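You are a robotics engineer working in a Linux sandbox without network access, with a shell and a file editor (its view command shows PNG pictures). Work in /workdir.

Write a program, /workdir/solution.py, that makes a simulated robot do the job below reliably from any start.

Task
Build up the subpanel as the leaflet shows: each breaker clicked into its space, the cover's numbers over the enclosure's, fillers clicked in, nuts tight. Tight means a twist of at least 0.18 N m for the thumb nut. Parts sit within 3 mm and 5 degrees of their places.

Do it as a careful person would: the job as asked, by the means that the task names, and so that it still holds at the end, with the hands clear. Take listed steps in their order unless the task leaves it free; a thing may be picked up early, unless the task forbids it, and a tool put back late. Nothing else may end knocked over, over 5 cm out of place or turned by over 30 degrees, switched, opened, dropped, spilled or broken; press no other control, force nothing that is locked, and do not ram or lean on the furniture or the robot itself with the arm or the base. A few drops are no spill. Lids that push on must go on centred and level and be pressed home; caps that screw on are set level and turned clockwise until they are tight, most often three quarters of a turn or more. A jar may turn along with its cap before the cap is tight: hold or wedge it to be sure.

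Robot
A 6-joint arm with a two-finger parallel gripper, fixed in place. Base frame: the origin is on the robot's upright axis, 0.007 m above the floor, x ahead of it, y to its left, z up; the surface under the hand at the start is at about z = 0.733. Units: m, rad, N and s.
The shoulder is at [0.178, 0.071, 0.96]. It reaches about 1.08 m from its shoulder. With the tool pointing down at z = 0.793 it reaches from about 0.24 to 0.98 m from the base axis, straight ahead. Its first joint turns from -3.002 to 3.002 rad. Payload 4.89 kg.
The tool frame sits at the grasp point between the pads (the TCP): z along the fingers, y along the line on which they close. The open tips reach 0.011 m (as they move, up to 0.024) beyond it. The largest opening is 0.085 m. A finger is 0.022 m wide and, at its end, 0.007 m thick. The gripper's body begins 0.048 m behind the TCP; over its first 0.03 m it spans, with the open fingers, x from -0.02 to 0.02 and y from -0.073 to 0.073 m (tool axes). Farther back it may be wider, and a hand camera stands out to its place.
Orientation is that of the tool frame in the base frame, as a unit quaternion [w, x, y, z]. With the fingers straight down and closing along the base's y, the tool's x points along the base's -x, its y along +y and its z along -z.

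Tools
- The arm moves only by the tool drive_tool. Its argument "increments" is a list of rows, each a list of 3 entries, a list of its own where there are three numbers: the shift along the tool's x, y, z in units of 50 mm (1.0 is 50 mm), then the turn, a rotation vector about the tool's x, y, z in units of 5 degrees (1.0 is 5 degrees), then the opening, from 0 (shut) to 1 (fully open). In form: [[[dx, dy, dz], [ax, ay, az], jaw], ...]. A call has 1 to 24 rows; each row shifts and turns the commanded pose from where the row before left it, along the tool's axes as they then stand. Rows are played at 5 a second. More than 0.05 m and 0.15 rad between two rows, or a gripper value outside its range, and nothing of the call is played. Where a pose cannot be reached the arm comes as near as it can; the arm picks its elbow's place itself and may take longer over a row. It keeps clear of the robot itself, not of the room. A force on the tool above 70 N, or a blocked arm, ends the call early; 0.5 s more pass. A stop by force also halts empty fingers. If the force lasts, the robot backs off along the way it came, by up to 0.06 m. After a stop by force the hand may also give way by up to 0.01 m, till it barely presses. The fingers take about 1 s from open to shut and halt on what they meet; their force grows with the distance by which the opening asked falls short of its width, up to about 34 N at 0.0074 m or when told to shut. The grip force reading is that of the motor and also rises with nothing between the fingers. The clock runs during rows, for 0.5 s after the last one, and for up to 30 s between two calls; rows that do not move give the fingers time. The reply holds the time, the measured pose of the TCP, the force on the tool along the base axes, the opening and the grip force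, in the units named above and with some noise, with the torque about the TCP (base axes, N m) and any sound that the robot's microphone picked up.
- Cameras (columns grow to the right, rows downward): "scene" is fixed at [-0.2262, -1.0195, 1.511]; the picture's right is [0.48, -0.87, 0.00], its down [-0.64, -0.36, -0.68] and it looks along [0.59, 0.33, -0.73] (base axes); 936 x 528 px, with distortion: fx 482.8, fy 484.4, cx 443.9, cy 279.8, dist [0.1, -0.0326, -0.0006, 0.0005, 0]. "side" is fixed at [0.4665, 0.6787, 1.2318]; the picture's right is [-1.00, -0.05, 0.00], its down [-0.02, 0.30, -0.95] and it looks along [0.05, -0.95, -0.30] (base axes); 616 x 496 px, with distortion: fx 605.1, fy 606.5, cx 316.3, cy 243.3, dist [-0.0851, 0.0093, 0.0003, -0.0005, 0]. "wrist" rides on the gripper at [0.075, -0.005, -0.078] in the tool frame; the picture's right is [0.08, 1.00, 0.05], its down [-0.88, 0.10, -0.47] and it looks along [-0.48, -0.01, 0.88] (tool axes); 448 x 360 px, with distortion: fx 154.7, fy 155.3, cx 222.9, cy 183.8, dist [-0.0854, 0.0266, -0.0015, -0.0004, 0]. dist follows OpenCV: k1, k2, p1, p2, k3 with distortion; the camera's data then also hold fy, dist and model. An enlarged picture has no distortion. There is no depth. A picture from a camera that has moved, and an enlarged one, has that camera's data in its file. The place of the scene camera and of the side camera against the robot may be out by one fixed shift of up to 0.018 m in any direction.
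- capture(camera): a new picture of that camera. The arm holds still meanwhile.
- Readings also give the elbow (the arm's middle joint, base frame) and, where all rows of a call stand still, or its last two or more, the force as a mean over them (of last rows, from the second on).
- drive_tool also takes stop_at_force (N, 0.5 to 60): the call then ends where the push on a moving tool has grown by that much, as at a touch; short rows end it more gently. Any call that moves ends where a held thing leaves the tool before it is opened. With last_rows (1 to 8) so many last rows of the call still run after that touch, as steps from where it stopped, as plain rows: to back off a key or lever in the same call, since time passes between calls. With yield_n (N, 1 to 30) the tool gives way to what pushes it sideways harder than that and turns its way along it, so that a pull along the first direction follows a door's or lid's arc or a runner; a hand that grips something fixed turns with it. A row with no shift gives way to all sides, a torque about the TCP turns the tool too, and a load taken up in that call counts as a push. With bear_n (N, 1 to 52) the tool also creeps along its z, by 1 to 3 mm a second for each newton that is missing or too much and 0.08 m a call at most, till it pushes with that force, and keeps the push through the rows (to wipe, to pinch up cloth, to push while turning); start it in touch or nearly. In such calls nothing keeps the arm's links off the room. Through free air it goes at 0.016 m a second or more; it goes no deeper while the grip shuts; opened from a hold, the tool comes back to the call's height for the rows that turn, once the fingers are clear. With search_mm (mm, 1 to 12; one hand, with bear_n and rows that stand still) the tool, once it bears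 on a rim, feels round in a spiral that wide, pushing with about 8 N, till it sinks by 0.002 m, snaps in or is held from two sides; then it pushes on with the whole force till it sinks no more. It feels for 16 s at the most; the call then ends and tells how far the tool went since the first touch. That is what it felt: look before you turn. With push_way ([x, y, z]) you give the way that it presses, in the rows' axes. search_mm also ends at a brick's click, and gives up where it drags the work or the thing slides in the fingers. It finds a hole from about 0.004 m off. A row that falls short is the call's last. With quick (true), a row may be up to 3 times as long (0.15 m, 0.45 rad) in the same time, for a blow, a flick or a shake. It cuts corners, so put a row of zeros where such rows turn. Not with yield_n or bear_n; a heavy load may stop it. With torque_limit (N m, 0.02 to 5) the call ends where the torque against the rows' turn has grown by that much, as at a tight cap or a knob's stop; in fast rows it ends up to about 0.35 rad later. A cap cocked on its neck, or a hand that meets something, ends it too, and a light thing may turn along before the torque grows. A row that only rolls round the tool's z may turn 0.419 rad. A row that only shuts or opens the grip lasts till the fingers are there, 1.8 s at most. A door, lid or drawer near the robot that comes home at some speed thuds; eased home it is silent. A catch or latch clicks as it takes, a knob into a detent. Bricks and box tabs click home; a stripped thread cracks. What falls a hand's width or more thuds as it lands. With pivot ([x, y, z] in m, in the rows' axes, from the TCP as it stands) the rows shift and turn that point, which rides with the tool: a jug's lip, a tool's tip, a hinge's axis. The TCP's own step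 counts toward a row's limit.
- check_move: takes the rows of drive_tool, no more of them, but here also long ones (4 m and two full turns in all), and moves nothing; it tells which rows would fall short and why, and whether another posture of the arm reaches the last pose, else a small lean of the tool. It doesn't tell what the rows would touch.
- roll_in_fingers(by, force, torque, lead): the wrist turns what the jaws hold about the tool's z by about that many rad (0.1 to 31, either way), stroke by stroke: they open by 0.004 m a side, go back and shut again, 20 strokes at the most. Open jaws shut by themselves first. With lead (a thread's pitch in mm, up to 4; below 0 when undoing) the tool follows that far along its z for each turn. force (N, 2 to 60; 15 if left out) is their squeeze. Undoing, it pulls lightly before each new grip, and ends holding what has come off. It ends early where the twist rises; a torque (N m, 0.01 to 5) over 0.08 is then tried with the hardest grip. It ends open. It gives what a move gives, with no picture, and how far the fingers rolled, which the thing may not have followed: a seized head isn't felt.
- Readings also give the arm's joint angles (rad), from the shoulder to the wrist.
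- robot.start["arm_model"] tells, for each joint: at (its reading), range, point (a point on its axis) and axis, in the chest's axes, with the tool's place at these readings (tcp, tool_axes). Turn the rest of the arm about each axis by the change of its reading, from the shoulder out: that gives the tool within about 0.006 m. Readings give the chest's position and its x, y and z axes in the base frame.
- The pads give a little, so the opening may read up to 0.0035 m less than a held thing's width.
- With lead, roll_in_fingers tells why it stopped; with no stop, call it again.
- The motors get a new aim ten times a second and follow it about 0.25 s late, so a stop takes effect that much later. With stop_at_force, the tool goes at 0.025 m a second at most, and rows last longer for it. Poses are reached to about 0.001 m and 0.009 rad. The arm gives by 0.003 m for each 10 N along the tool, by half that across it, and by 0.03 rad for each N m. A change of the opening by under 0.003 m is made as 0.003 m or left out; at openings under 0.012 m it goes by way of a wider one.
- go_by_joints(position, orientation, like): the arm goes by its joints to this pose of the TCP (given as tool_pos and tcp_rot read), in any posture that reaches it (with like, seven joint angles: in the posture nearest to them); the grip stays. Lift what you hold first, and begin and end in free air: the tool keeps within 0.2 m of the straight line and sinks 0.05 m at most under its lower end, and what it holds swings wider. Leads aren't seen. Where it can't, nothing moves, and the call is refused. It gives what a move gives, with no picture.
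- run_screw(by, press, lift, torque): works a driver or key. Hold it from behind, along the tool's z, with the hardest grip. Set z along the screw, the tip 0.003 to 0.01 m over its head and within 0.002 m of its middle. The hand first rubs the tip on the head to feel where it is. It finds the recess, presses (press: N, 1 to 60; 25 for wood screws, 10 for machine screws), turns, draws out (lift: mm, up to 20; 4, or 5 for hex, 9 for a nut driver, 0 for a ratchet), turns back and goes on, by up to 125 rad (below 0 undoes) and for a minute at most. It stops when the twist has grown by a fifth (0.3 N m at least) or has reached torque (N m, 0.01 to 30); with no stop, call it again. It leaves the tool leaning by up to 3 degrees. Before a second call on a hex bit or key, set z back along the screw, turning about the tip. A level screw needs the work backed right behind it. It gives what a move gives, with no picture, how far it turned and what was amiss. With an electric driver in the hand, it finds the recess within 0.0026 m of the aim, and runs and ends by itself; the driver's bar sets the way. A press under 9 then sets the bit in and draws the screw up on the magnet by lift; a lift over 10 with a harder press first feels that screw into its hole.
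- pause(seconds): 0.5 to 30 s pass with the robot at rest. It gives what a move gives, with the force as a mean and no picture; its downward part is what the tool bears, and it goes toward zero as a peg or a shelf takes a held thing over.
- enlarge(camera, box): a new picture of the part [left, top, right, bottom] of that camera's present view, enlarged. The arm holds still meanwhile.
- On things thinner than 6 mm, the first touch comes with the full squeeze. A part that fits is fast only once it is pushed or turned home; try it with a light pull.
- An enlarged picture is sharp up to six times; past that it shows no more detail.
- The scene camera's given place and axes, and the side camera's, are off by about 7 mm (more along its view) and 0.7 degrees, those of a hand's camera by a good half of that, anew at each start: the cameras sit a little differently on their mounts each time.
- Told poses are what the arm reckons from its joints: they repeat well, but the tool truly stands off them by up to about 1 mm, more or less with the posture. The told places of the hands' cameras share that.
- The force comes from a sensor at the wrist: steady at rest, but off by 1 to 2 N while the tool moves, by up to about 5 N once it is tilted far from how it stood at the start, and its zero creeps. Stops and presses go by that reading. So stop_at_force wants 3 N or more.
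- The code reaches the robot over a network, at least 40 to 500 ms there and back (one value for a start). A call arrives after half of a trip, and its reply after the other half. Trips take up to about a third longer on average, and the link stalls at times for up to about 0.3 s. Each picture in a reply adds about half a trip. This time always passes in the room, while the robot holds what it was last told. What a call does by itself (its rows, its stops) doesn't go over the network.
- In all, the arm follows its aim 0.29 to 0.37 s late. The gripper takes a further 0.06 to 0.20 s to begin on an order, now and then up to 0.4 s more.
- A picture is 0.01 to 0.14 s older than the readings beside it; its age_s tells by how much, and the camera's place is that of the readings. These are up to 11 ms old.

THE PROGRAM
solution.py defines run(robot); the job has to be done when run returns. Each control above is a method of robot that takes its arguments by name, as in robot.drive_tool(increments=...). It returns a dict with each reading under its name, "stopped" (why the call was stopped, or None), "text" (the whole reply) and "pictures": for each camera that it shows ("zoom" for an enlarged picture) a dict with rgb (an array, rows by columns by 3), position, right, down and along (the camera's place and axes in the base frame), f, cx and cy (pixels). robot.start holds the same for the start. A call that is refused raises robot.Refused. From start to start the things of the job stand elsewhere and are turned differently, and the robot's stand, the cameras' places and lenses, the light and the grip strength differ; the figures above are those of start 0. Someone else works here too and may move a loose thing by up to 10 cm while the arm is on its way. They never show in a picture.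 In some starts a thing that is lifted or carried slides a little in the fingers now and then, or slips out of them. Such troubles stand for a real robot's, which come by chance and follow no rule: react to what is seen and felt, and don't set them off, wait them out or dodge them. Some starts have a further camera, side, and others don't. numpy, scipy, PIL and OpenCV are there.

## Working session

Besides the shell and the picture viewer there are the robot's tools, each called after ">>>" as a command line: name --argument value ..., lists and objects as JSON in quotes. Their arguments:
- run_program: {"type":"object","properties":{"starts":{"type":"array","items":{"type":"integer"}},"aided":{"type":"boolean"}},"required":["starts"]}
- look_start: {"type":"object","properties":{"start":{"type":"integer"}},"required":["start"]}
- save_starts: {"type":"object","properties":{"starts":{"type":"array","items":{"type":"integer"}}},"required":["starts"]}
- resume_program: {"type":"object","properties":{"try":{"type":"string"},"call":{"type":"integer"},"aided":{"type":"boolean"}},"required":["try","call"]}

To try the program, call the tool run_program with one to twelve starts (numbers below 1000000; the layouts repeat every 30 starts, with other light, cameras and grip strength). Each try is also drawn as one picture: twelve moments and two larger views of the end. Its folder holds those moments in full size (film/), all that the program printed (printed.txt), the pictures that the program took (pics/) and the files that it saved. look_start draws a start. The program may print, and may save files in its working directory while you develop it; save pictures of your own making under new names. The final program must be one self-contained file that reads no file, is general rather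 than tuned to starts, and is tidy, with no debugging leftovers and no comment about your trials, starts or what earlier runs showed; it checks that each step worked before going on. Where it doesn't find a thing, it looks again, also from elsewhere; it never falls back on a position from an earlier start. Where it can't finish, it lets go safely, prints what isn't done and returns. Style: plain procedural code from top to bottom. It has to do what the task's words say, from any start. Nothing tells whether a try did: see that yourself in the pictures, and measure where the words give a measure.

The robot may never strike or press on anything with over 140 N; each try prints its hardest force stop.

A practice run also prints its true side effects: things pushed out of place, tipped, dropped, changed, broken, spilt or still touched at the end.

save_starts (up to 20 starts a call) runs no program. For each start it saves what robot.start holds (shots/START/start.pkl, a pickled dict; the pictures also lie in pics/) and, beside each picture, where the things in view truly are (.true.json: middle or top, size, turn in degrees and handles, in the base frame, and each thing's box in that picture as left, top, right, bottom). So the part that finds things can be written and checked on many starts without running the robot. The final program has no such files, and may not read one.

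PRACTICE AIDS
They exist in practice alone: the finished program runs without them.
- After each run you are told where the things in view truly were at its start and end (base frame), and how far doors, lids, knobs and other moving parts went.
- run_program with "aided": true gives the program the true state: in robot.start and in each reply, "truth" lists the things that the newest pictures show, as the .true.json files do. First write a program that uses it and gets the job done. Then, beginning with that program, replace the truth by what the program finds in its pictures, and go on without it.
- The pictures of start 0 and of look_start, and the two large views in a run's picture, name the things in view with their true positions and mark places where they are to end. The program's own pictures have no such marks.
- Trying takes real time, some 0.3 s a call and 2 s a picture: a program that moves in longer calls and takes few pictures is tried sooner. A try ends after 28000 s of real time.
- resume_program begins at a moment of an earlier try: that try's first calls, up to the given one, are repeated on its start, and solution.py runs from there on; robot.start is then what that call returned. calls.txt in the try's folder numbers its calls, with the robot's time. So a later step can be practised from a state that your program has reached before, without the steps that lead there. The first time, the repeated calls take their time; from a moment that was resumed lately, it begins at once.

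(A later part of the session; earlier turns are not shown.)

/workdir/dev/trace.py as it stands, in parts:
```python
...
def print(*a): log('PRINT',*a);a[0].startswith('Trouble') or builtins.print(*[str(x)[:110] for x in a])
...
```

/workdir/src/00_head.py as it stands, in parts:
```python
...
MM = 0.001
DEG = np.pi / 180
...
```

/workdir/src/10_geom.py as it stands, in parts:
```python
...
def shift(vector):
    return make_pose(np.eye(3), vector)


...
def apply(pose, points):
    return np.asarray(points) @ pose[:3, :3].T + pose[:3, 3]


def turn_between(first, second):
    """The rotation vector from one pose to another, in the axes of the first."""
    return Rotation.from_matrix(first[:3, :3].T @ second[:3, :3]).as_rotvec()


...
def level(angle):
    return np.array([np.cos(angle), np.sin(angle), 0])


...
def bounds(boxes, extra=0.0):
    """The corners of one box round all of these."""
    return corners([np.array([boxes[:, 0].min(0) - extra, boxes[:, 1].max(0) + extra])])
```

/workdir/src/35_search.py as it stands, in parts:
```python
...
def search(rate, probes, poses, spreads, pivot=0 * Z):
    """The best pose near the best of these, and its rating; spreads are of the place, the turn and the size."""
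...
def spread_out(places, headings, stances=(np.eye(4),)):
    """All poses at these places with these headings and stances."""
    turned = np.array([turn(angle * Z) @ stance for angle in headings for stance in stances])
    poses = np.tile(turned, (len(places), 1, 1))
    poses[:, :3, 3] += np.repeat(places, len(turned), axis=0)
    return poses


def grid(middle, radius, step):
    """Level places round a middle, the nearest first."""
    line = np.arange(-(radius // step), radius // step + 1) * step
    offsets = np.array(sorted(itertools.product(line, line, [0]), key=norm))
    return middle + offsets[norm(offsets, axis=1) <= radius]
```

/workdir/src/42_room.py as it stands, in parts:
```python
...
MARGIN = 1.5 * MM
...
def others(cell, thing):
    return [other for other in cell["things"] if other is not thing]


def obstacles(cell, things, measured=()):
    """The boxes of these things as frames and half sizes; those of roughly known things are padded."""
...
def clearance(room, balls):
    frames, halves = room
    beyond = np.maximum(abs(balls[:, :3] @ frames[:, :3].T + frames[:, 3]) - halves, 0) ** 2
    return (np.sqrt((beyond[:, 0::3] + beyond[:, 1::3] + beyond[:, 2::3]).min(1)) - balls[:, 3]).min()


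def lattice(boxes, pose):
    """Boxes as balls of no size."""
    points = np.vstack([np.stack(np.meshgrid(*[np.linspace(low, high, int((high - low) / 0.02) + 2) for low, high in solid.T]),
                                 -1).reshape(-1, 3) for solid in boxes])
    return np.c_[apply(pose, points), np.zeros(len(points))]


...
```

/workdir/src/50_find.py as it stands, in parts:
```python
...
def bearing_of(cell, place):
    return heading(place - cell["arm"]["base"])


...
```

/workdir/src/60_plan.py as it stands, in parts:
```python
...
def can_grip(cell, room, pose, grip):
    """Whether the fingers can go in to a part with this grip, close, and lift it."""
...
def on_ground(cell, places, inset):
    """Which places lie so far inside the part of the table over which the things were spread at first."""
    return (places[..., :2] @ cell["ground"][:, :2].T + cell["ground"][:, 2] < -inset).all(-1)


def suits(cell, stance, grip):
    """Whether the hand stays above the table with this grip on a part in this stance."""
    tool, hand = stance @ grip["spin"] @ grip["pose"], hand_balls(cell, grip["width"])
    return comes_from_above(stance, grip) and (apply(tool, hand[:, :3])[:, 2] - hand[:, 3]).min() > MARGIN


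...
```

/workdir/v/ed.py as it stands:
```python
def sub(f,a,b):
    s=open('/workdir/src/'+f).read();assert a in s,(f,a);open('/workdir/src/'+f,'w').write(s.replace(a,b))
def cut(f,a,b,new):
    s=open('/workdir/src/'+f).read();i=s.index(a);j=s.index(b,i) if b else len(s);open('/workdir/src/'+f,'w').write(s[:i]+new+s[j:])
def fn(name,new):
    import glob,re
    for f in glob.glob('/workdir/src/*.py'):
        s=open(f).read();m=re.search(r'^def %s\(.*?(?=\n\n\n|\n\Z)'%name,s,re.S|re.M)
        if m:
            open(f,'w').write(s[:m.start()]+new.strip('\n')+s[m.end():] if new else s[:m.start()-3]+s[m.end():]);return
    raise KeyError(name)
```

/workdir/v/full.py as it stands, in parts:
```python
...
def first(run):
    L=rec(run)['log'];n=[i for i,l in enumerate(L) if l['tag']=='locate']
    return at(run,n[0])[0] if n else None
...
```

View /workdir/v/a.jpg

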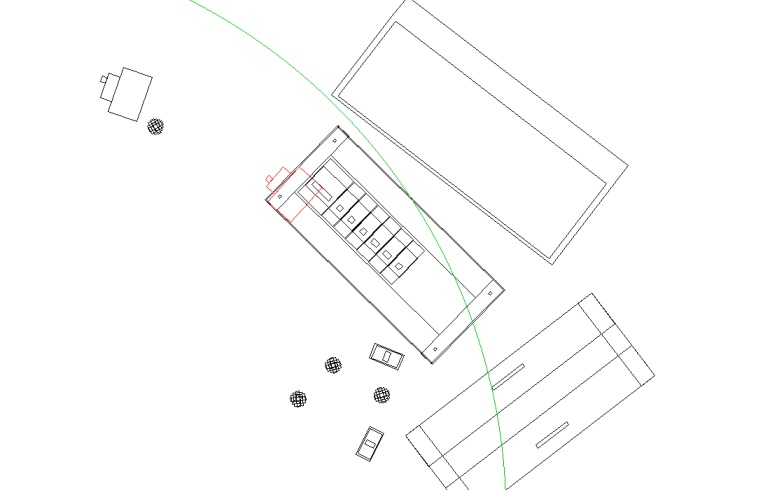

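```bash
cd /workdir/v; export OMP_NUM_THREADS=1; python3 - <<'E'
from ed import *
fn('resting_place','''
def free_spots(cell, room, place):
    """Places on the table, well apart and in reach; those near this place and with room round them come first."""
    middle, spots = np.r_[place[:2], cell["table"]], []
    places = grid(middle, 0.7, 0.015)
    places = places[on_ground(cell, places, 0.02) & (norm((places - cell["arm"]["base"])[:, :2], axis=1) < 0.87)]
    rooms = np.array([min(clearance(room, np.r_[place + 0.01 * Z, 0][None]), 0.075) for place in places])
    for index in np.argsort(norm(places - middle, axis=1) - 12 * rooms):
        if rooms[index] > 0.025 and all(norm(places[index] - spot) > 0.04 for spot in spots):
            spots.append(places[index])
    return spots[:30]


def resting_place(cell, thing, grips, finals):
    """A grip, and a pose on the table in which the part is nearer to being fitted than it is now."""
    kind, pose, room = thing["kind"], thing["pose"], obstacles(cell, others(cell, thing))
    boxes, all_stances = cell["shapes"][kind]["boxes"], cell["stances"][kind]
    spots = free_spots(cell, room, apply(pose, bounds(boxes).mean(0)))
    roomy, outward = (room[0], room[1] + 6 * MM), shift(0.01 * level(bearing_of(cell, pose[:3, 3])))
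    for stance in all_stances:
        if stance[2, 2] < pose[2, 2] - 0.9:
            break
        onward = [grip for grip in cell["grips"][kind] if suits(cell, stance, grip) and (stance @ grip["spin"] @ grip["pose"])[2, 2] < -0.6
                  and any(better[2, 2] > stance[2, 2] + 0.01 and suits(cell, better, grip) for better in all_stances)]
        usable = [grip for grip in grips if suits(cell, stance, grip)]
        usable.sort(key=lambda grip: round(max((p @ grip["spin"] @ grip["pose"])[2, 2] for p in (pose, stance)), 2))
        for spot, grip in itertools.product(spots, usable[:6]):
            for target in sorted(spread_out([spot], np.arange(0, 360, 30) * DEG, [stance]), key=lambda p: norm(turn_between(pose, p))):
                if (can_grip(cell, room, target, grip) and clearance(roomy, lattice(boxes, target)) > MARGIN
                        and any(can_grip(cell, roomy, outward @ target, after) for after in onward or finals)):
                    return grip, target
    return None
''')
E
(python3 full.py 0 5 '019*' '017_start[12]' > s1.txt &  python3 full.py 0 5 '018*' > s2.txt; wait); cat s1.txt s2.txt
```

```text
Still running in the background as job /tmp/bash_jobs.1000/dcb90c819c34 (pid 6981).
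```

```bash
cd /workdir; grep -B6 -A6 "call.*stopped [^N]" runs/019_start20/log.txt | cut -c1-220 | head -40; grep Trouble runs/019_start2[0468]/log.txt
```

```text
  123 locate v23 c48 green 0.018 sh 0.85 sc 0.81 [0.  0.8 0.4] [2.5 0.  0. ]
  135 close_on v23 c53 green [969.8 -28.8 757.7] h-74.1 up[1. 0. 0.] w71 z[-0.7  0.  -0.7] gap 71.0
  148 touch_down v23 c57 -0.5 [-2.4 -2.7 -5.9]
  153 put_down v23 c60 [929.9   5.8 733.3] h-240.0 up[0. 0. 1.]
  155 locate v24 c62 green 0.018 sh 0.97 sc 0.73 [ 0.2 -0.8  0. ] [ 0.   0.  -0.1]
  166 close_on v24 c67 green [930.5   6.4 733.3] h-240.1 up[0. 0. 1.] w39 z[ 0.  0. -1.] gap 39.7
  167   call 69 heard None stopped stopped in row 5: the held thing left the tool; the commanded pose is now the measured one
  169 do_job v24 c69 green left 16 ==========
  169 PRINT Trouble with the green: the hand did not arrive (stopped in row 5: the held thing left the tool; the commanded pose is now the measured one)
  222 measure_panel v36 c98 enclosure sh 0.88 [ 840.8 -287.2  733.3] h-79.3 up[0. 0. 1.]
  222 find_parts v36 c98 g0.73 r0.87 r0.86 r0.74 b0.89 b0.87 b0.87 y0.89 y0.85 n0.93 n0.92 n0.92 n0.92 f0.91 f0.91
  244 locate v37 c100 green 0.018 sh 0.96 sc 0.76 [-0.4 -0.8  0. ] [0.  0.  2.4]
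  255 close_on v37 c105 green [919.4   2.3 733.3] h-246.8 up[0. 0. 1.] w39 z[ 0.  0. -1.] gap 39.7
--
 1153 do_job v96 c555 blue left 7 ==========
 1162 locate v97 c558 cover 0.018 sh 1.00 sc 0.92 [-0.3 -0.5  0. ] [ 0.  0. -0.]
 1175 close_on v97 c564 cover [ 879.9 -631.4  733.3] h-7.3 up[0. 0. 1.] w6 z[ 0.5  0.  -0.9] gap 6.1
 1183 slide v97 c569 [ 849.9 -601.4  733.3] h-7.3 up[0. 0. 1.]
 1184 locate v98 c571 cover 0.018 sh 0.96 sc 0.92 [0.9 0.8 0. ] [0.  0.  0.3]
 1197 close_on v98 c577 cover [ 850.9 -600.7  733.3] h-7.0 up[0. 0. 1.] w6 z[ 0.3  0.  -1. ] gap 6.1
 1199   call 579 heard None stopped stopped in row 6: the held thing left the tool; the commanded pose is now the measured one
 1201 do_job v98 c579 cover left 7 ==========
 1201 PRINT Trouble with the cover: the hand did not arrive (stopped in row 6: the held thing left the tool; the commanded pose is now the measured one)
 1272 as_it_lies v117 c622 cover False [280.8 -42.8   0.2] h75.8 up[0. 0. 1.]
 1272 find_loose_cover v117 c622 0.98
 1286 measure_panel v118 c624 enclosure sh 0.87 [ 840.9 -287.1  733.3] h-79.2 up[0. 0. 1.]
 1286 find_parts v118 c624 n0.93 n0.93 n0.92 n0.92 f0.91 f0.91
--
 1711 locate v135 c809 nut 0.018 sh 0.77 sc 0.90 [0.3 0.3 0. ] [ 0.   0.  70.5]
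 1724 close_on v135 c815 nut [ 646.4 -214.6  733.3] h-240.2 up[0. 0. 1.] w24 z[ 0.  0. -1.] gap 24.3
 1728 measure_held v136 c818 sh 0.99 [0.7 0.4 1.4] [0. 0. 0.] tilted 0.97 [ 0.1  1.5 -0. ]
 1728 measure_panel v137 c819 cover sh 0.99 [ 796.3 -246.5  794.4] h-89.3 up[0. 0. 1.]
 1728 measure_stud v137 c819 0.97 [ 0.5 -0.9  0. ] [0. 0. 0.]
 1739 touch_down v137 c824 5.9 [-0.1 -0.4  1.3]
 1904   call 875 heard None stopped stopped in row 1: the held thing left the tool; the commanded pose is now the measured one
 1906 tighten v137 c875 turned 33.0 twist 0.02
 1906 do_job v137 c875 nut left 3 ==========
 1906 PRINT Trouble with the nut: it fell off its stud
 1958 measure_panel v149 c904 cover sh 0.95 [ 796.8 -246.3  794.4] h-89.2 up[0. 0. 1.]
 1958 find_parts v149 c904 n0.93 n0.92
runs/019_start20/log.txt:  169 PRINT Trouble with the green: the hand did not arrive (stopped in row 5: the held thing left the tool; the commanded pose is now the measured one)
runs/019_start20/log.txt:  513 PRINT Trouble with the blue: it met something above its seat
runs/019_start20/log.txt: 1201 PRINT Trouble with the cover: the hand did not arrive (stopped in row 6: the held thing left the tool; the commanded pose is now the measured one)
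runs/019_start20/log.txt: 1906 PRINT Trouble with the nut: it fell off its stud
runs/019_start28/log.txt:  516 PRINT Trouble with the yellow: the hand did not arrive (stopped in row 11: the held thing left the tool; the commanded pose is now the measured one)
runs/019_start28/log.txt:  963 PRINT Trouble with the red: it would not go into its seat
runs/019_start28/log.txt: 1340 PRINT Trouble with the filler: the hand did not arrive (stopped in row 5: the held thing left the tool; the commanded pose is now the measured one)
```

```bash
cd /workdir; awk '$1>=480 && $1<=560' runs/019_start20/log.txt | cut -c1-200; awk '$2>=495 && $2<=520' runs/019_start20/moves.txt | tr -s ' ' | cut -c1-170; echo; awk '$2>=1895 && $2<=1910' runs/019_start20/moves.txt | tr -s ' '| cut -c1-170; awk '$1>=1906 && $1<=2200' runs/019_start20/log.txt | cut -c1-160; grep -i "force" runs/019_start20/moves.txt | grep -v "touch_down" | head -5 | tr -s ' '
```

```text
  482 touch_down v50 c218 -0.1 [-4.6 -0.1 -4.1]
  486 put_down v50 c221 [ 656.8 -123.6  733.3] h-180.0 up[0. 0. 1.]
  489 locate v51 c223 blue 0.018 sh 0.91 sc 0.83 [ 0.5 -0.8  0. ] [0.  0.  0.2]
  500 close_on v51 c228 blue [ 656.2 -122.8  733.3] h-179.8 up[0. 0. 1.] w39 z[ 0.  0. -1.] gap 39.7
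  506 measure_held v52 c231 sh 0.56 [ 0.3  0.3 -2.7] [ 0.  0. -0.] tilted 0.69 [-0.4  2.1  0.8]
  506 measure_panel v53 c232 enclosure sh 0.90 [ 840.8 -286.6  733.3] h-79.3 up[0. 0. 1.]
  513 do_job v53 c234 blue left 13 ==========
  513 PRINT Trouble with the blue: it met something above its seat
  524 touch_down v53 c238 12.2 [-0.1 -0.4  0.7]
  528 put_down v53 c241 [ 656.2 -122.8  733.3] h-179.8 up[0. 0. 1.]
225 495 close_on [ 656.6 -123.1 802.9] F [-0.8 0.8 1. ] T [-12. -12. 2.] gap 55.7 
226 496 settle [ 656.5 -123. 802.9] F [-0.8 0.8 0.8] T [-13. -12. 2.] gap 55.7 
227 498 settle [ 656.2 -122.9 803.9] F [-0.9 0.1 0.6] T [ -3. -13. 2.] gap 55.7 
228 500 set_gap [ 656.2 -122.9 804. ] F [-1.4 0.5 1.5] T [ 3. -19. 3.] gap 39.7 
229 502 pick_up [ 656. -122.8 834. ] F [ 0. -0.1 -1.6] T [ 0. -3. 0.] gap 39.7 
230 506 travel [ 833.7 -250.5 909.6] F [-0.7 0.3 -0.5] T [ -5. -10. 2.] gap 39.7 
233 508 set_in [ 834.3 -253.3 909.6] F [-0.4 0. -1.1] T [-1. -6. 2.] gap 39.7 
234 513 set_in [ 834.5 -253.5 835.9] F [0.1 0.1 0.6] T [-3. -3. 3.] gap 39.7 stopped in row 21: the force on the tool 
235 516 raise_hand [ 834.2 -253.3 913.3] F [-0.4 -0.3 -1.1] T [ 4. -8. 1.] gap 39.7 
236 520 travel [ 656.3 -121.8 833.2] F [-0.2 -0.1 -0.4] T [ 1. -4. 2.] gap 39.7 

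873 1899 tighten [ 856.9 -411.8 832.3] F [-0.8 0.8 1.3] T [-12. -13. 1.] gap 40.3 
874 1904 tighten [ 856.9 -412.1 832.3] F [-1.6 0.3 1.1] T [ -4. -24. -1.] gap 40.3 
875 1906 set_gap [ 856.8 -412.2 834.9] F [ 0.5 -0.3 1.5] T [ 3. -1. 1.] gap 0.0 stopped in row 1: the held thing left th 
876 1907 set_gap [ 856.7 -412.1 835.2] F [ 0. -0.2 1.1] T [ 8. -1. 1.] gap 16.0 
877 1909 let_go [ 856.7 -412.2 864.6] F [-1.1 0.3 1. ] T [ -4. -18. 0.] gap 16.0 
878 1910 let_go [ 856.8 -412.4 894.8] F [0. 0. 0.9] T [ 0. -2. 0.] gap 16.0 
 1906 tighten v137 c875 turned 33.0 twist 0.02
 1906 do_job v137 c875 nut left 3 ==========
 1906 PRINT Trouble with the nut: it fell off its stud
 1958 measure_panel v149 c904 cover sh 0.95 [ 796.8 -246.3  794.4] h-89.2 up[0. 0. 1.]
 1958 find_parts v149 c904 n0.93 n0.92
 1991 fit_freely v157 c921 nut 19 [ 852.8 -414.3  803.3] [78.4 55.3 55.7 79.2]
 2028 fit_freely v165 c937 nut 8 [ 856.6 -411.   806.5] [75.  41.9 42.5 75.6]
 2028 as_it_lies v165 c937 nut True [165.9  58.   63.5] h67.4 up[-0.  0.  1.]
 2028 find_parts v165 c937 n0.93 n0.92
 2047 close_on v165 c942 nut [ 857.4 -410.8  796.4] h-89.2 up[0. 0. 1.] w24 z[ 0.  0. -1.] gap 24.0
 2073 tighten v165 c956 turned 36.3 twist 0.39
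 2081 measure_panel v166 c961 cover sh 0.99 [ 795.8 -246.9  794.4] h-89.2 up[0. 0. 1.]
 2081 do_job v166 c961 nut left 2 ==========
 2084 locate v167 c963 nut 0.018 sh 0.80 sc 0.89 [ 0.5 -0.8  0. ] [0.  0.  4.8]
 2097 close_on v167 c969 nut [ 689.4 -367.   733.3] h83.7 up[0. 0. 1.] w24 z[ 0.  0. -1.] gap 24.3
 2100 measure_held v168 c972 sh 0.92 [0.1 0.4 0.1] [ 0.  0. -0.] tilted 0.92 [ 0.   0.8 -0. ]
 2100 measure_panel v169 c973 cover sh 0.91 [ 795.9 -246.4  794.4] h-88.9 up[0. 0. 1.]
 2100 measure_stud v169 c973 0.95 [ 0.3 -1.6  0. ] [0. 0. 0.]
 2110 touch_down v169 c978 5.9 [-0.7 -0.7  1.3]
234 513 set_in [ 834.5 -253.5 835.9] F [0.1 0.1 0.6] T [-3. -3. 3.] gap 39.7 stopped in row 21: the force on the tool 
```

```bash
cd /workdir; grep "stopped" runs/019_start20/moves.txt | sed 's/row [0-9]*/row/' | awk '{f=$3; $0=substr($0,index($0,"stopped")); print f,$0}' | sort | uniq -c; grep -v "drive_tool$\|enlarge$" runs/019_start20/calls.txt | head; grep -B2 -A2 "stopped" runs/019_start20/moves.txt | grep -A2 -B2 "\(press_home\|slide\|close_on\|settle\|let_go\).*stopped" | tr -s ' ' | cut -c1-150 | head -40; cat v/s1.txt v/s2.txt
```

```text
      1 set_gap stopped in row: the held thing left th 
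      1 set_in stopped in row: the force on the tool 
      2 stroke stopped in row: the torque grew by the 
     25 touch_down stopped in row: the force on the tool 
      4 touch_down stopped in row: the force on the tool  
      2 travel stopped in row: the held thing left th 
20 28/r6/11s 29/r6/12s 30/r6/11s 30/r6/12s [4 FAIL cover7 no way to grip it was ]
21 28/r6/12s 27/r6/11s 30/r6/13s 28/r6/12s 28/r6/13s
22
23
24 26/r6/12s 24/r6/10s 25/r6/10s 25/r6/11s 24/r6/10s
25 27/r6/12s 30/r6/13s 27/r6/11s 28/r6/12s 27/r6/12s
26 28/r6/12s 29/r6/13s 30/r6/13s 30/r6/14s 30/r6/13s
28 28/r6/12s 29/r6/13s 27/r6/13s 28/r6/13s 30/r6/13s
29 27/r6/12s 28/r6/13s 29/r6/13s 28/r6/13s 28/r6/13s
3 26/r6/12s 26/r6/12s 27/r6/13s 26/r6/12s 25/r6/12s
4 31/r6/15s [1 FAIL yellow12 it would not stay upri] 29/r6/13s 28/r6/13s 28/r6/13s
10 29/r6/12s 29/r6/12s 32/r6/13s 28/r6/13s [4 FAIL blue8 no way to grip it was ]
11 28/r6/13s 26/r6/12s 25/r6/11s 26/r6/12s 26/r6/12s
12 28/r6/13s 27/r6/12s 28/r6/12s [3 FAIL green16 it would not stay upri] 29/r6/12s
13 30/r6/14s 31/r6/15s [2 FAIL red9 no way to grip it was ] 29/r6/13s [4 FAIL blue8 no way to grip it was ]
14 29/r6/12s 26/r6/11s 28/r6/12s 28/r6/13s 29/r6/12s
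15 28/r6/12s 26/r6/12s 30/r6/13s 28/r6/14s 28/r6/13s
16 27/r6/12s [1 FAIL red9 no way to grip it was ] 28/r6/12s 27/r6/11s 28/r6/12s
17 30/r6/13s 29/r6/12s 27/r6/11s 30/r6/13s 29/r6/13s
18 27/r6/13s 27/r6/12s 27/r6/12s 25/r6/11s 27/r6/12s
```

```bash
cd /workdir; python3 - <<'E'
import re,numpy as np
L=open('runs/019_start20/moves.txt').read().splitlines()
for i,l in enumerate(L):
    m=re.search(r'F \[(.*?)\]',l);F=np.array(m.group(1).split(),float)
    if np.linalg.norm(F)>30: print(' '.join(l.split())[:120])
E
grep "touch_down" runs/019_start20/log.txt | awk '{printf "%s:%s ",$1,$5}'; awk '$2>=519 && $2<=528' runs/019_start20/moves.txt | tr -s ' ' | cut -c1-170
```

```text
120 283 press_home [ 818.2 -163.8 812.4] F [-7.3 4.6 32.2] T [18. 31. 5.] gap 39.7
121 284 press_home [ 818.3 -164. 811.9] F [-6.5 3.6 36.8] T [11. 33. 3.] gap 39.7
122 285 press_home [ 818.3 -164.2 811.7] F [-8.2 4.3 41.1] T [14. 38. 1.] gap 39.7
123 286 press_home [ 817.5 -163.5 810.5] F [-11.9 6.9 46.1] T [23. 44. -3.] gap 39.7 snap
151 342 press_home [ 825.1 -201.2 812.1] F [-3.9 3. 32.9] T [11. 15. 6.] gap 39.7
152 343 press_home [ 824.7 -200.4 810.7] F [-6.3 6.3 35.5] T [ 6. 24. 1.] gap 39.7 snap
196 431 press_home [ 829.8 -226. 813. ] F [-4.2 3.2 33.4] T [12. 21. 5.] gap 39.7
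197 432 press_home [ 830.5 -226.8 812.1] F [-4.5 2. 35.9] T [ 2. 22. 5.] gap 39.7
198 434 press_home [ 830.7 -227.1 811.7] F [-6. 2.3 40. ] T [ 5. 30. 3.] gap 39.7
199 435 press_home [ 829.7 -226.9 811. ] F [-11.5 5. 47.2] T [ 0. -16. 20.] gap 39.7 snap
291 636 press_home [ 834.3 -250.7 812.8] F [-4. 3.2 31.9] T [19. 18. 8.] gap 39.7
292 637 press_home [ 834.7 -251.3 811.9] F [-3.2 2.6 35.1] T [10. 14. 11.] gap 39.7
293 638 press_home [ 834. -249.8 810.6] F [-6.5 5.9 38.8] T [13. 20. 8.] gap 39.7 snap
336 722 press_home [ 839.4 -275.7 816.7] F [-3.8 2.6 32.6] T [13. 11. 5.] gap 39.7
337 723 press_home [ 839.8 -275.8 816.1] F [-3.9 1.3 35.6] T [8. 9. 3.] gap 39.7
338 724 press_home [ 838.6 -275.3 810.7] F [-5.9 4. 30.9] T [-18. 5. 0.] gap 39.7 snap
383 815 press_home [ 843.9 -299.6 813. ] F [-3.7 2.9 32.5] T [15. 21. 3.] gap 39.7
384 816 press_home [ 844.2 -299.8 812.6] F [-4.1 1.8 35.8] T [12. 27. 3.] gap 39.7
385 817 press_home [ 843.4 -299.1 810.5] F [-9.9 4.4 39.5] T [22. 20. 1.] gap 39.7 snap
445 942 press_home [ 848.2 -324.3 811.3] F [-5.9 8.4 29.9] T [6. 7. 5.] gap 39.7 snap
489 1025 press_home [ 852.7 -348.5 819.3] F [-2.7 1.3 31. ] T [ 5. -2. 3.] gap 39.7
490 1026 press_home [ 852.6 -348.5 818.1] F [-4.5 2.2 32.8] T [11. 9. 2.] gap 39.7 snap
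547 1141 press_home [ 858.1 -373.4 812.7] F [-3.1 3.9 31.3] T [16. 17. 11.] gap 39.7
548 1142 press_home [ 858.3 -374.4 812.1] F [-3.3 2.6 35.4] T [16. 18. 11.] gap 39.7
549 1144 press_home [ 857.5 -373.3 810.8] F [-8.2 5.1 38.9] T [24. 21. 3.] gap 39.7 snap
148:-0.5 276:0.7 335:-0.3 383:0.5 424:1.3 482:-0.1 524:12.2 629:-0.3 679:-0.0 715:2.1 768:1.3 808:1.4 866:0.7 897:0.4 935:1.0 982:-0.5 1019:2.7 1064:-0.1 1096:0.6 1134:1.1 1332:0.5 1375:0.3 1421:5.2 1426:6.5 1432:3.4 1438:0.9 1480:5.6 1739:5.9 2110:5.9 2351:5.7 236 520 travel [ 656.3 -121.8 833.2] F [-0.2 -0.1 -0.4] T [ 1. -4. 2.] gap 39.7 
237 521 touch_down [ 656.6 -121.6 823.8] F [-0.4 0. -1.5] T [-1. -7. 2.] gap 39.7 
238 524 touch_down [ 656.7 -121.9 816.2] F [-0.1 -0.4 0.7] T [10. 0. 3.] gap 39.7 stopped in row 9: the force on the tool 
239 525 set_gap [ 656.7 -121.9 816.2] F [ 0. -0.4 0.1] T [ 6. -1. 3.] gap 56.0 
240 527 let_go [ 656.6 -122. 845.9] F [-0.7 -0.1 -0.6] T [ 2. -11. -1.] gap 56.0 
241 528 let_go [ 656.7 -122. 876.6] F [-0.5 0.4 -0.8] T [-7. -7. 0.] gap 56.0 
```

```bash
cd /workdir; cat > solution.py <<'E'
def run(robot):
    for step,n in ((.08,24),(.08,8),(.1,8),(.04,16)):
        r=robot.drive_tool(increments=[[[0,0,step],[0,0,0],0]]*n,stop_at_force=6)
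        print(step,r['stopped'],r['tool_pos'],r['contact_force'])
        robot.drive_tool(increments=[[[0,0,-.2],[0,0,0],0]]*2)
E
```

```text
(no output)
```

>>> resume_program --try "019_start20" --call 233

```text
start 20: the program ran to its end; ended at 526 s after 8 calls; force stops 0; side effects: sp breaker3 is still touched; picture: runs/021_start20/film.png
truly, at the start (base frame, m): subpanel enclosure middle [0.841, -0.286, 0.772], turned -79.0 degrees; subpanel cover middle [0.88, -0.631, 0.745], turned -7.0 degrees; green breaker middle [0.96, 0.006, 0.758], turned 136.0 degrees; red breaker middle [0.79, -0.062, 0.769], turned -62.0 degrees; red breaker middle [0.675, 0.13, 0.745], turned 109.0 degrees; blue breaker middle [0.657, -0.124, 0.745], turned 31.0 degrees; yellow breaker middle [0.96, -0.1, 0.745], turned -179.0 degrees; yellow breaker middle [0.798, 0.022, 0.745], turned -149.0 degrees; blue breaker middle [0.809, 0.224, 0.745], turned 2.0 degrees; red breaker middle [0.648, 0.018, 0.745], turned -77.0 degrees; blue breaker middle [0.96, 0.2, 0.745], turned 48.0 degrees; filler plate middle [0.71, 0.261, 0.743], turned 106.0 degrees; filler plate middle [0.675, -0.45, 0.743], turned -171.0 degrees; thumb nut middle [0.647, -0.215, 0.74], turned 115.0 degrees; thumb nut middle [0.791, 0.153, 0.74], turned 137.0 degrees; thumb nut middle [0.689, -0.254, 0.74], turned -79.0 degrees
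truly, at the end (base frame, m): subpanel enclosure middle [0.841, -0.287, 0.772], turned -79.0 degrees; subpanel cover middle [0.88, -0.631, 0.745], turned -7.0 degrees; green breaker middle [0.818, -0.163, 0.777], turned -79.0 degrees; red breaker middle [0.825, -0.2, 0.777], turned -79.0 degrees; red breaker middle [0.675, 0.13, 0.745], turned 109.0 degrees; blue breaker middle [0.835, -0.253, 0.809], turned -79.0 degrees; yellow breaker middle [0.96, -0.1, 0.745], turned -179.0 degrees; yellow breaker middle [0.798, 0.022, 0.745], turned -149.0 degrees; blue breaker middle [0.809, 0.224, 0.745], turned 2.0 degrees; red breaker middle [0.829, -0.225, 0.777], turned -79.0 degrees; blue breaker middle [0.96, 0.2, 0.745], turned 48.0 degrees; filler plate middle [0.71, 0.261, 0.743], turned 106.0 degrees; filler plate middle [0.675, -0.45, 0.743], turned -171.0 degrees; thumb nut middle [0.647, -0.215, 0.74], turned 115.0 degrees; thumb nut middle [0.791, 0.153, 0.74], turned 137.0 degrees; thumb nut middle [0.689, -0.254, 0.74], turned -79.0 degrees
0.08 stopped in row 21: the force on the tool changed by as much as was asked; the commanded pose now lies on the row's line, as far along as the tool got [0.8347, -0.2535, 0.8359] [-0.2, 0.1, 0.2]
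0.08 stopped in row 8: the force on the tool changed by as much as was asked; the commanded pose now lies on the row's line, as far along as the tool got [0.8347, -0.2538, 0.8359] [-0.1, 0.3, 0.8]
0.1 stopped in row 6: the force on the tool changed by as much as was asked; the commanded pose now lies on the row's line, as far along as the tool got [0.8346, -0.2537, 0.8358] [-0.4, 0.1, 1.3]
0.04 stopped in row 13: the force on the tool changed by as much as was asked; the commanded pose now lies on the row's line, as far along as the tool got [0.8344, -0.2535, 0.8357] [-0.4, 0.4, 1.1]
```

```bash
cd /workdir; grep -n "^87[0-9] " runs/019_start20/calls.txt; awk '$1>=866 && $1<=876' runs/019_start20/moves.txt | tr -s ' '| cut -c1-150; cat > solution.py <<'E'
def run(robot):
    for g in (0,.19):
        r=robot.drive_tool(increments=[[[0,0,0],[0,0,0],g]])
        print(r['text'][:600])
E
tail -3 v/s1.txt v/s2.txt
```

```text
870:870 1886.8 s drive_tool
871:871 1891.9 s drive_tool
872:872 1893.4 s drive_tool
873:873 1899.3 s drive_tool
874:874 1903.7 s drive_tool
875:875 1905.5 s drive_tool
876:876 1907.0 s drive_tool
877:877 1908.7 s drive_tool
878:878 1909.9 s drive_tool
879:879 1911.3 s drive_tool
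866 1877 tighten [ 857.4 -412. 832.6] F [-0.4 -0.3 0.6] T [ 5. -8. 0.] gap 40.6 
867 1878 set_gap [ 857.2 -412.1 832.7] F [-1.3 -0.6 1.1] T [ 0. -7. 1.] gap 25.0 
868 1880 stroke [ 857.1 -412.1 832.7] F [ 0.2 -0.7 1.2] T [-9. 6. 3.] gap 25.0 
869 1881 stroke [ 857.1 -412.1 832.7] F [-0.4 -0.8 0.7] T [ 8. -9. 3.] gap 25.0 
870 1887 stroke [ 856.3 -411. 832.4] F [-4.6 2.5 1.6] T [5. 1. 3.] gap 25.0 
871 1892 stroke [ 857.5 -411.6 831.8] F [0.6 3. 1.2] T [ 2. -10. 2.] gap 25.0 
872 1893 set_gap [ 856.6 -412. 831.8] F [-0.1 0.4 1.6] T [-6. -4. 2.] gap 40.3 
873 1899 tighten [ 856.9 -411.8 832.3] F [-0.8 0.8 1.3] T [-12. -13. 1.] gap 40.3 
874 1904 tighten [ 856.9 -412.1 832.3] F [-1.6 0.3 1.1] T [ -4. -24. -1.] gap 40.3 
875 1906 set_gap [ 856.8 -412.2 834.9] F [ 0.5 -0.3 1.5] T [ 3. -1. 1.] gap 0.0 stopped in row 1: the held thing left th 
876 1907 set_gap [ 856.7 -412.1 835.2] F [ 0. -0.2 1.1] T [ 8. -1. 1.] gap 16.0 tail: option used in invalid context -- 3
```

>>> resume_program --try "019_start20" --call 874

```text
start 20: the program ran to its end; ended at 1868 s after 2 calls; force stops 0; side effects: none; picture: runs/022_start20/film.png
truly, at the start (base frame, m): subpanel enclosure middle [0.841, -0.286, 0.772], turned -79.0 degrees; subpanel cover middle [0.88, -0.631, 0.745], turned -7.0 degrees; green breaker middle [0.96, 0.006, 0.758], turned 136.0 degrees; red breaker middle [0.79, -0.062, 0.769], turned -62.0 degrees; red breaker middle [0.675, 0.13, 0.745], turned 109.0 degrees; blue breaker middle [0.657, -0.124, 0.745], turned 31.0 degrees; yellow breaker middle [0.96, -0.1, 0.745], turned -179.0 degrees; yellow breaker middle [0.798, 0.022, 0.745], turned -149.0 degrees; blue breaker middle [0.809, 0.224, 0.745], turned 2.0 degrees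; red breaker middle [0.648, 0.018, 0.745], turned -77.0 degrees; blue breaker middle [0.96, 0.2, 0.745], turned 48.0 degrees; filler plate middle [0.71, 0.261, 0.743], turned 106.0 degrees; filler plate middle [0.675, -0.45, 0.743], turned -171.0 degrees; thumb nut middle [0.647, -0.215, 0.74], turned 115.0 degrees; thumb nut middle [0.791, 0.153, 0.74], turned 137.0 degrees; thumb nut middle [0.689, -0.254, 0.74], turned -79.0 degrees
truly, at the end (base frame, m): subpanel enclosure middle [0.922, -0.324, 0.772], turned -104.0 degrees; subpanel cover middle [0.88, -0.631, 0.745], turned -7.0 degrees; green breaker middle [0.953, -0.202, 0.777], turned -104.0 degrees; red breaker middle [0.944, -0.238, 0.777], turned -104.0 degrees; red breaker middle [0.894, -0.428, 0.761], turned -14.0 degrees; blue breaker middle [0.932, -0.287, 0.777], turned -104.0 degrees; yellow breaker middle [0.925, -0.311, 0.777], turned -104.0 degrees; yellow breaker middle [0.919, -0.335, 0.779], turned -104.0 degrees; blue breaker middle [0.809, 0.224, 0.745], turned 2.0 degrees; red breaker middle [0.938, -0.263, 0.777], turned -104.0 degrees; blue breaker middle [0.913, -0.36, 0.777], turned -104.0 degrees; filler plate middle [0.71, 0.261, 0.743], turned 106.0 degrees; filler plate middle [0.675, -0.45, 0.743], turned -171.0 degrees; thumb nut middle [0.647, -0.215, 0.74], turned 115.0 degrees; thumb nut middle [0.791, 0.153, 0.74], turned 137.0 degrees; thumb nut middle [0.689, -0.254, 0.74], turned -79.0 degrees
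time_s: 1866.1
tool_pos: [0.4527, -0.6546, 0.7157]
tcp_rot: [-0.109, 0.758, -0.643, 0.005]
contact_force: [-0.7, 0.6, 0.8]
mean force: [-0.68, 0.55, 0.66]
ft_torque: [-0.1, -0.08, -0.01]
finger_gap: 0.0
grip_force: 33.7
joint angles: [-1.269, 0.983, 0.0, 1.225, 2.096, 1.381, -3.012]
elbow: [0.1721, -0.3348, 1.196]
joints allow a turn about the tool's z of: [5.934, 0.0]
chest position: [-0.0, -0.0, 0.96]
chest axes: [[1.0, 0.0, 0.0], [0.0, 1.0, 0.0], [0.0, 0.0, 1.0]]
time_s: 1867.6
tool_pos: [0.4527, -0.6546, 0.7157]
tcp_rot: [-0.109, 0.758, -0.643, 0.005]
contact_force: [-0.7, 0.7, 0.6]
mean force: [-0.69, 0.55, 0.67]
ft_torque: [-0.11, -0.09, -0.02]
finger_gap: 0.016
grip_force: 0.1
joint angles: [-1.269, 0.983, 0.0, 1.225, 2.096, 1.381, -3.012]
elbow: [0.1721, -0.3348, 1.196]
joints allow a turn about the tool's z of: [5.934, 0.0]
chest position: [-0.0, -0.0, 0.96]
chest axes: [[1.0, 0.0, 0.0], [0.0, 1.0, 0.0], [0.0, 0.0, 1.0]]
```

```bash
cd /workdir; awk '($1>=813 && $1<=846) || ($1>=941 && $1<=945)' runs/019_start20/moves.txt | tr -s ' '| cut -c1-110 | grep -v " stroke"; grep " tighten" runs/019_start2[46]/moves.txt | awk '{printf "%s ",$7}' | tr -d ']' | cut -c1-900; tail -n 3 v/s1.txt;  tail -n 3 v/s2.txt
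```

```text
813 1721 settle [ 646.3 -214.7 761. ] F [-0.3 -0.7 2.2] T [11. -5. 2.] gap 40.6 
814 1722 settle [ 646.4 -214.7 762.2] F [-0.8 -1. 1.6] T [ 15. -12. 2.] gap 40.6 
815 1724 set_gap [ 646.5 -214.7 762.3] F [-0.5 -1.1 1.6] T [16. -7. 2.] gap 24.3 
816 1726 pick_up [ 645.8 -214.4 792.1] F [-0.6 -1.5 -0.3] T [21. -9. 0.] gap 24.0 
817 1728 travel [ 856.5 -410.4 867.8] F [-1.3 -0.1 0.8] T [ 1. -18. 1.] gap 24.0 
820 1731 set_in [ 857.6 -411.2 867.7] F [-0.7 -0.4 1.2] T [ 5. -10. 1.] gap 24.0 
821 1733 set_in [ 857.5 -411.1 847.4] F [-0.5 -0.7 1.2] T [10. -8. 3.] gap 24.0 
822 1734 settle [ 857.5 -411.1 847.5] F [-0.4 -0.5 1.2] T [ 8. -8. 3.] gap 24.0 
823 1736 settle [ 857.6 -411.8 846.5] F [-0.7 0.1 1.3] T [ 0. -11. 2.] gap 24.0 
824 1739 touch_down [ 856.9 -411.4 832.5] F [-0.1 -0.4 1.3] T [ 9. -3. 3.] gap 24.0 stopped in row 12: the for
825 1740 set_gap [ 857. -411.4 832.5] F [-0.1 -0.5 1.1] T [ 7. -2. 2.] gap 40.6 
826 1745 tighten [ 857. -411.9 832.9] F [-0.1 -1.2 0.8] T [16. -2. 1.] gap 40.6 
827 1747 set_gap [ 857.1 -412.2 832.9] F [-0.2 -0.9 1. ] T [12. 1. -1.] gap 24.0 
832 1762 set_gap [ 857.4 -412.6 831.9] F [-0.4 -0.1 0.1] T [ 1. -7. 0.] gap 40.0 
833 1767 tighten [ 857. -412.4 832.4] F [ 0.3 -0.5 1.1] T [8. 2. 1.] gap 40.0 
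834 1772 tighten [ 856.9 -412.1 833. ] F [0.3 0.2 0.7] T [-3. 3. 1.] gap 40.0 
835 1773 set_gap [ 856.9 -412. 833.1] F [0.2 0. 0.9] T [ 1. -1. 1.] gap 25.0 
840 1788 set_gap [ 857.3 -412.5 832. ] F [-0.1 0.5 0.9] T [-7. -3. 1.] gap 40.3 
841 1794 tighten [ 857.4 -412.1 832.4] F [-0.2 -0.1 0.9] T [ 1. -5. 1.] gap 40.3 
842 1798 tighten [ 857.3 -412. 832.4] F [-0.8 0.5 0.7] T [ -7. -14. 1.] gap 40.3 
843 1800 set_gap [ 857.1 -412.2 832.4] F [-1.4 0. 1.2] T [-11. -4. -1.] gap 24.0 
941 2045 settle [ 857.3 -410.9 825.1] F [-0.4 -0.1 0.1] T [ 2. -8. 1.] gap 40.3 
942 2047 set_gap [ 856.9 -410.9 825.2] F [-2.2 -0.4 0.3] T [8. 5. 1.] gap 24.0 
943 2048 set_gap [ 856.9 -410.9 825.2] F [ 0.1 -0.3 0. ] T [4. 1. 1.] gap 40.6 
944 2054 tighten [ 857.6 -411.1 825.1] F [-1.1 -0.2 0.9] T [ 2. -18. 1.] gap 40.6 
945 2056 tighten [ 857.6 -411. 825.1] F [-0.6 0.1 1.2] T [ -1. -11. 1.] gap 40.6 
F F F F F F F F F F F   838.6 838.3 838.1 838.2 838.3 838.3 838.4 838.2 838. 838.5 838.4 838.4 838.4 838. 838.5 838.5 837.7 837.8 838. 838. 838.3 838.3 838. 837.9 838. 838.1 F  F F F F F F F F F F F 839.8 839.8 840. 840.1 839.9 839.5 839.5 839.7 839.8 839.7 839.9 839.8 839.6 839.6 840.2 839.7 839.8 840.5 840.5 840.3 840.2 840.5 840.7 840.7 840.1 840.9 840.6 840.5 840.3 840.5 840.5 840.6 840.5 840.8 839.6 840. 840. 839.7 840.1 840.3 840.5 839.8 840.3 840.6 840.5 840.3 840.1 840.1 840.2 840.6 840.6 840.4 840.1 840. 840.1 839.9 840.1 840.1 840.1 840.1 839.9 839.9 840.1 840.1 840.3 840.2 839.9 839.9 
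4 31/r6/15s [1 FAIL yellow12 it would not stay upri] 29/r6/13s 28/r6/13s 28/r6/13s
1 28/r6/13s 28/r6/12s 27/r6/12s 29/r6/13s 26/r6/12s
2 29/r6/13s 30/r6/13s 28/r6/12s 26/r6/11s 28/r6/12s
19 30/r6/13s 28/r6/12s 29/r6/12s 27/r6/13s 29/r6/13s
8 28/r6/13s 30/r6/13s 28/r6/13s 30/r6/13s 32/r6/15s
9 26/r6/12s 28/r6/13s 27/r6/12s 26/r6/11s 29/r6/12s
```

```bash
cd /workdir; grep -n -A16 "^def tighten" runs/019_start20/solution.py | head -30; grep -n "LEAD" runs/019_start20/solution.py; awk '($1>=825 && $1<=842)' runs/019_start20/moves.txt | tr -s ' '| cut -c1-110
```

```text
1592:def tighten(cell, job, home):
1593-    """Run the nut down its stud stroke by stroke, until it is tight."""
1594-    rolls, grip = free_rolls(cell, home), cell["held"]["grip"]
1595-    for _ in range(int(60 / np.ptp(rolls)) + 2):
1596-        set_gap(cell, grip["opening"])
1597-        start = shift((MM + max(4 * MM - job["turned"] * LEAD, 0)) * Z) @ home
1598-        drive(cell, swing_path(cell["arm"], cell["aim"], start @ turn(rolls[0] * Z)))
1599-        idle = cell["reading"]
1600-        set_gap(cell, 0)
1601-        if not is_holding(cell, grip):
1602-            raise RuntimeError("it fell off its stud")
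1603-        push = np.subtract(cell["reading"]["contact_force"], idle["contact_force"]) * [1, 1, 0]
1604-        home, start = (shift(np.clip(push * 0.12, -1.5, 1.5) * MM) @ pose for pose in (home, start))
1605-        angle, twist = stroke(cell, start, rolls, idle)
1606-        job["turned"] += angle
1607-        if twist >= TIGHT and job["turned"] > RUN_DOWN:
1608-            return
103:LEAD = MM / (2 * np.pi)  # how far a nut goes for each radian (m)
1584:        poses = [start @ nudge([0, 0, (a - rolls[0]) * LEAD, 0, 0, a]) for a in angles]
1597:        start = shift((MM + max(4 * MM - job["turned"] * LEAD, 0)) * Z) @ home
825 1740 set_gap [ 857. -411.4 832.5] F [-0.1 -0.5 1.1] T [ 7. -2. 2.] gap 40.6 
826 1745 tighten [ 857. -411.9 832.9] F [-0.1 -1.2 0.8] T [16. -2. 1.] gap 40.6 
827 1747 set_gap [ 857.1 -412.2 832.9] F [-0.2 -0.9 1. ] T [12. 1. -1.] gap 24.0 
828 1748 stroke [ 857. -412.2 832.8] F [-1.4 -0.9 3. ] T [ 12. -20. 2.] gap 24.0 
829 1749 stroke [ 857. -412.3 832.8] F [-0.8 -0.3 3.3] T [ 2. -10. 3.] gap 24.0 
830 1755 stroke [ 856. -410.9 832.4] F [-3.5 1.5 2.4] T [15. 0. 3.] gap 24.0 
831 1760 stroke [ 857.3 -411.5 832. ] F [-1.9 3.6 0.5] T [ -9. -11. 2.] gap 24.0 
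832 1762 set_gap [ 857.4 -412.6 831.9] F [-0.4 -0.1 0.1] T [ 1. -7. 0.] gap 40.0 
833 1767 tighten [ 857. -412.4 832.4] F [ 0.3 -0.5 1.1] T [8. 2. 1.] gap 40.0 
834 1772 tighten [ 856.9 -412.1 833. ] F [0.3 0.2 0.7] T [-3. 3. 1.] gap 40.0 
835 1773 set_gap [ 856.9 -412. 833.1] F [0.2 0. 0.9] T [ 1. -1. 1.] gap 25.0 
836 1774 stroke [ 856.9 -412.1 833.1] F [-0.2 -0.7 3.3] T [ 9. -4. 3.] gap 25.0 
837 1776 stroke [ 856.9 -412.1 833. ] F [-0.8 -0.3 3.3] T [ 1. -14. 3.] gap 25.0 
838 1781 stroke [ 856.3 -410.9 832.5] F [-4.6 2.6 2.4] T [ -1. -12. 2.] gap 25.0 
839 1786 stroke [ 857.2 -411.6 832.1] F [-2.6 2.9 0.7] T [ 4. -11. 3.] gap 25.0 
840 1788 set_gap [ 857.3 -412.5 832. ] F [-0.1 0.5 0.9] T [-7. -3. 1.] gap 40.3 
841 1794 tighten [ 857.4 -412.1 832.4] F [-0.2 -0.1 0.9] T [ 1. -5. 1.] gap 40.3 
842 1798 tighten [ 857.3 -412. 832.4] F [-0.8 0.5 0.7] T [ -7. -14. 1.] gap 40.3 
```

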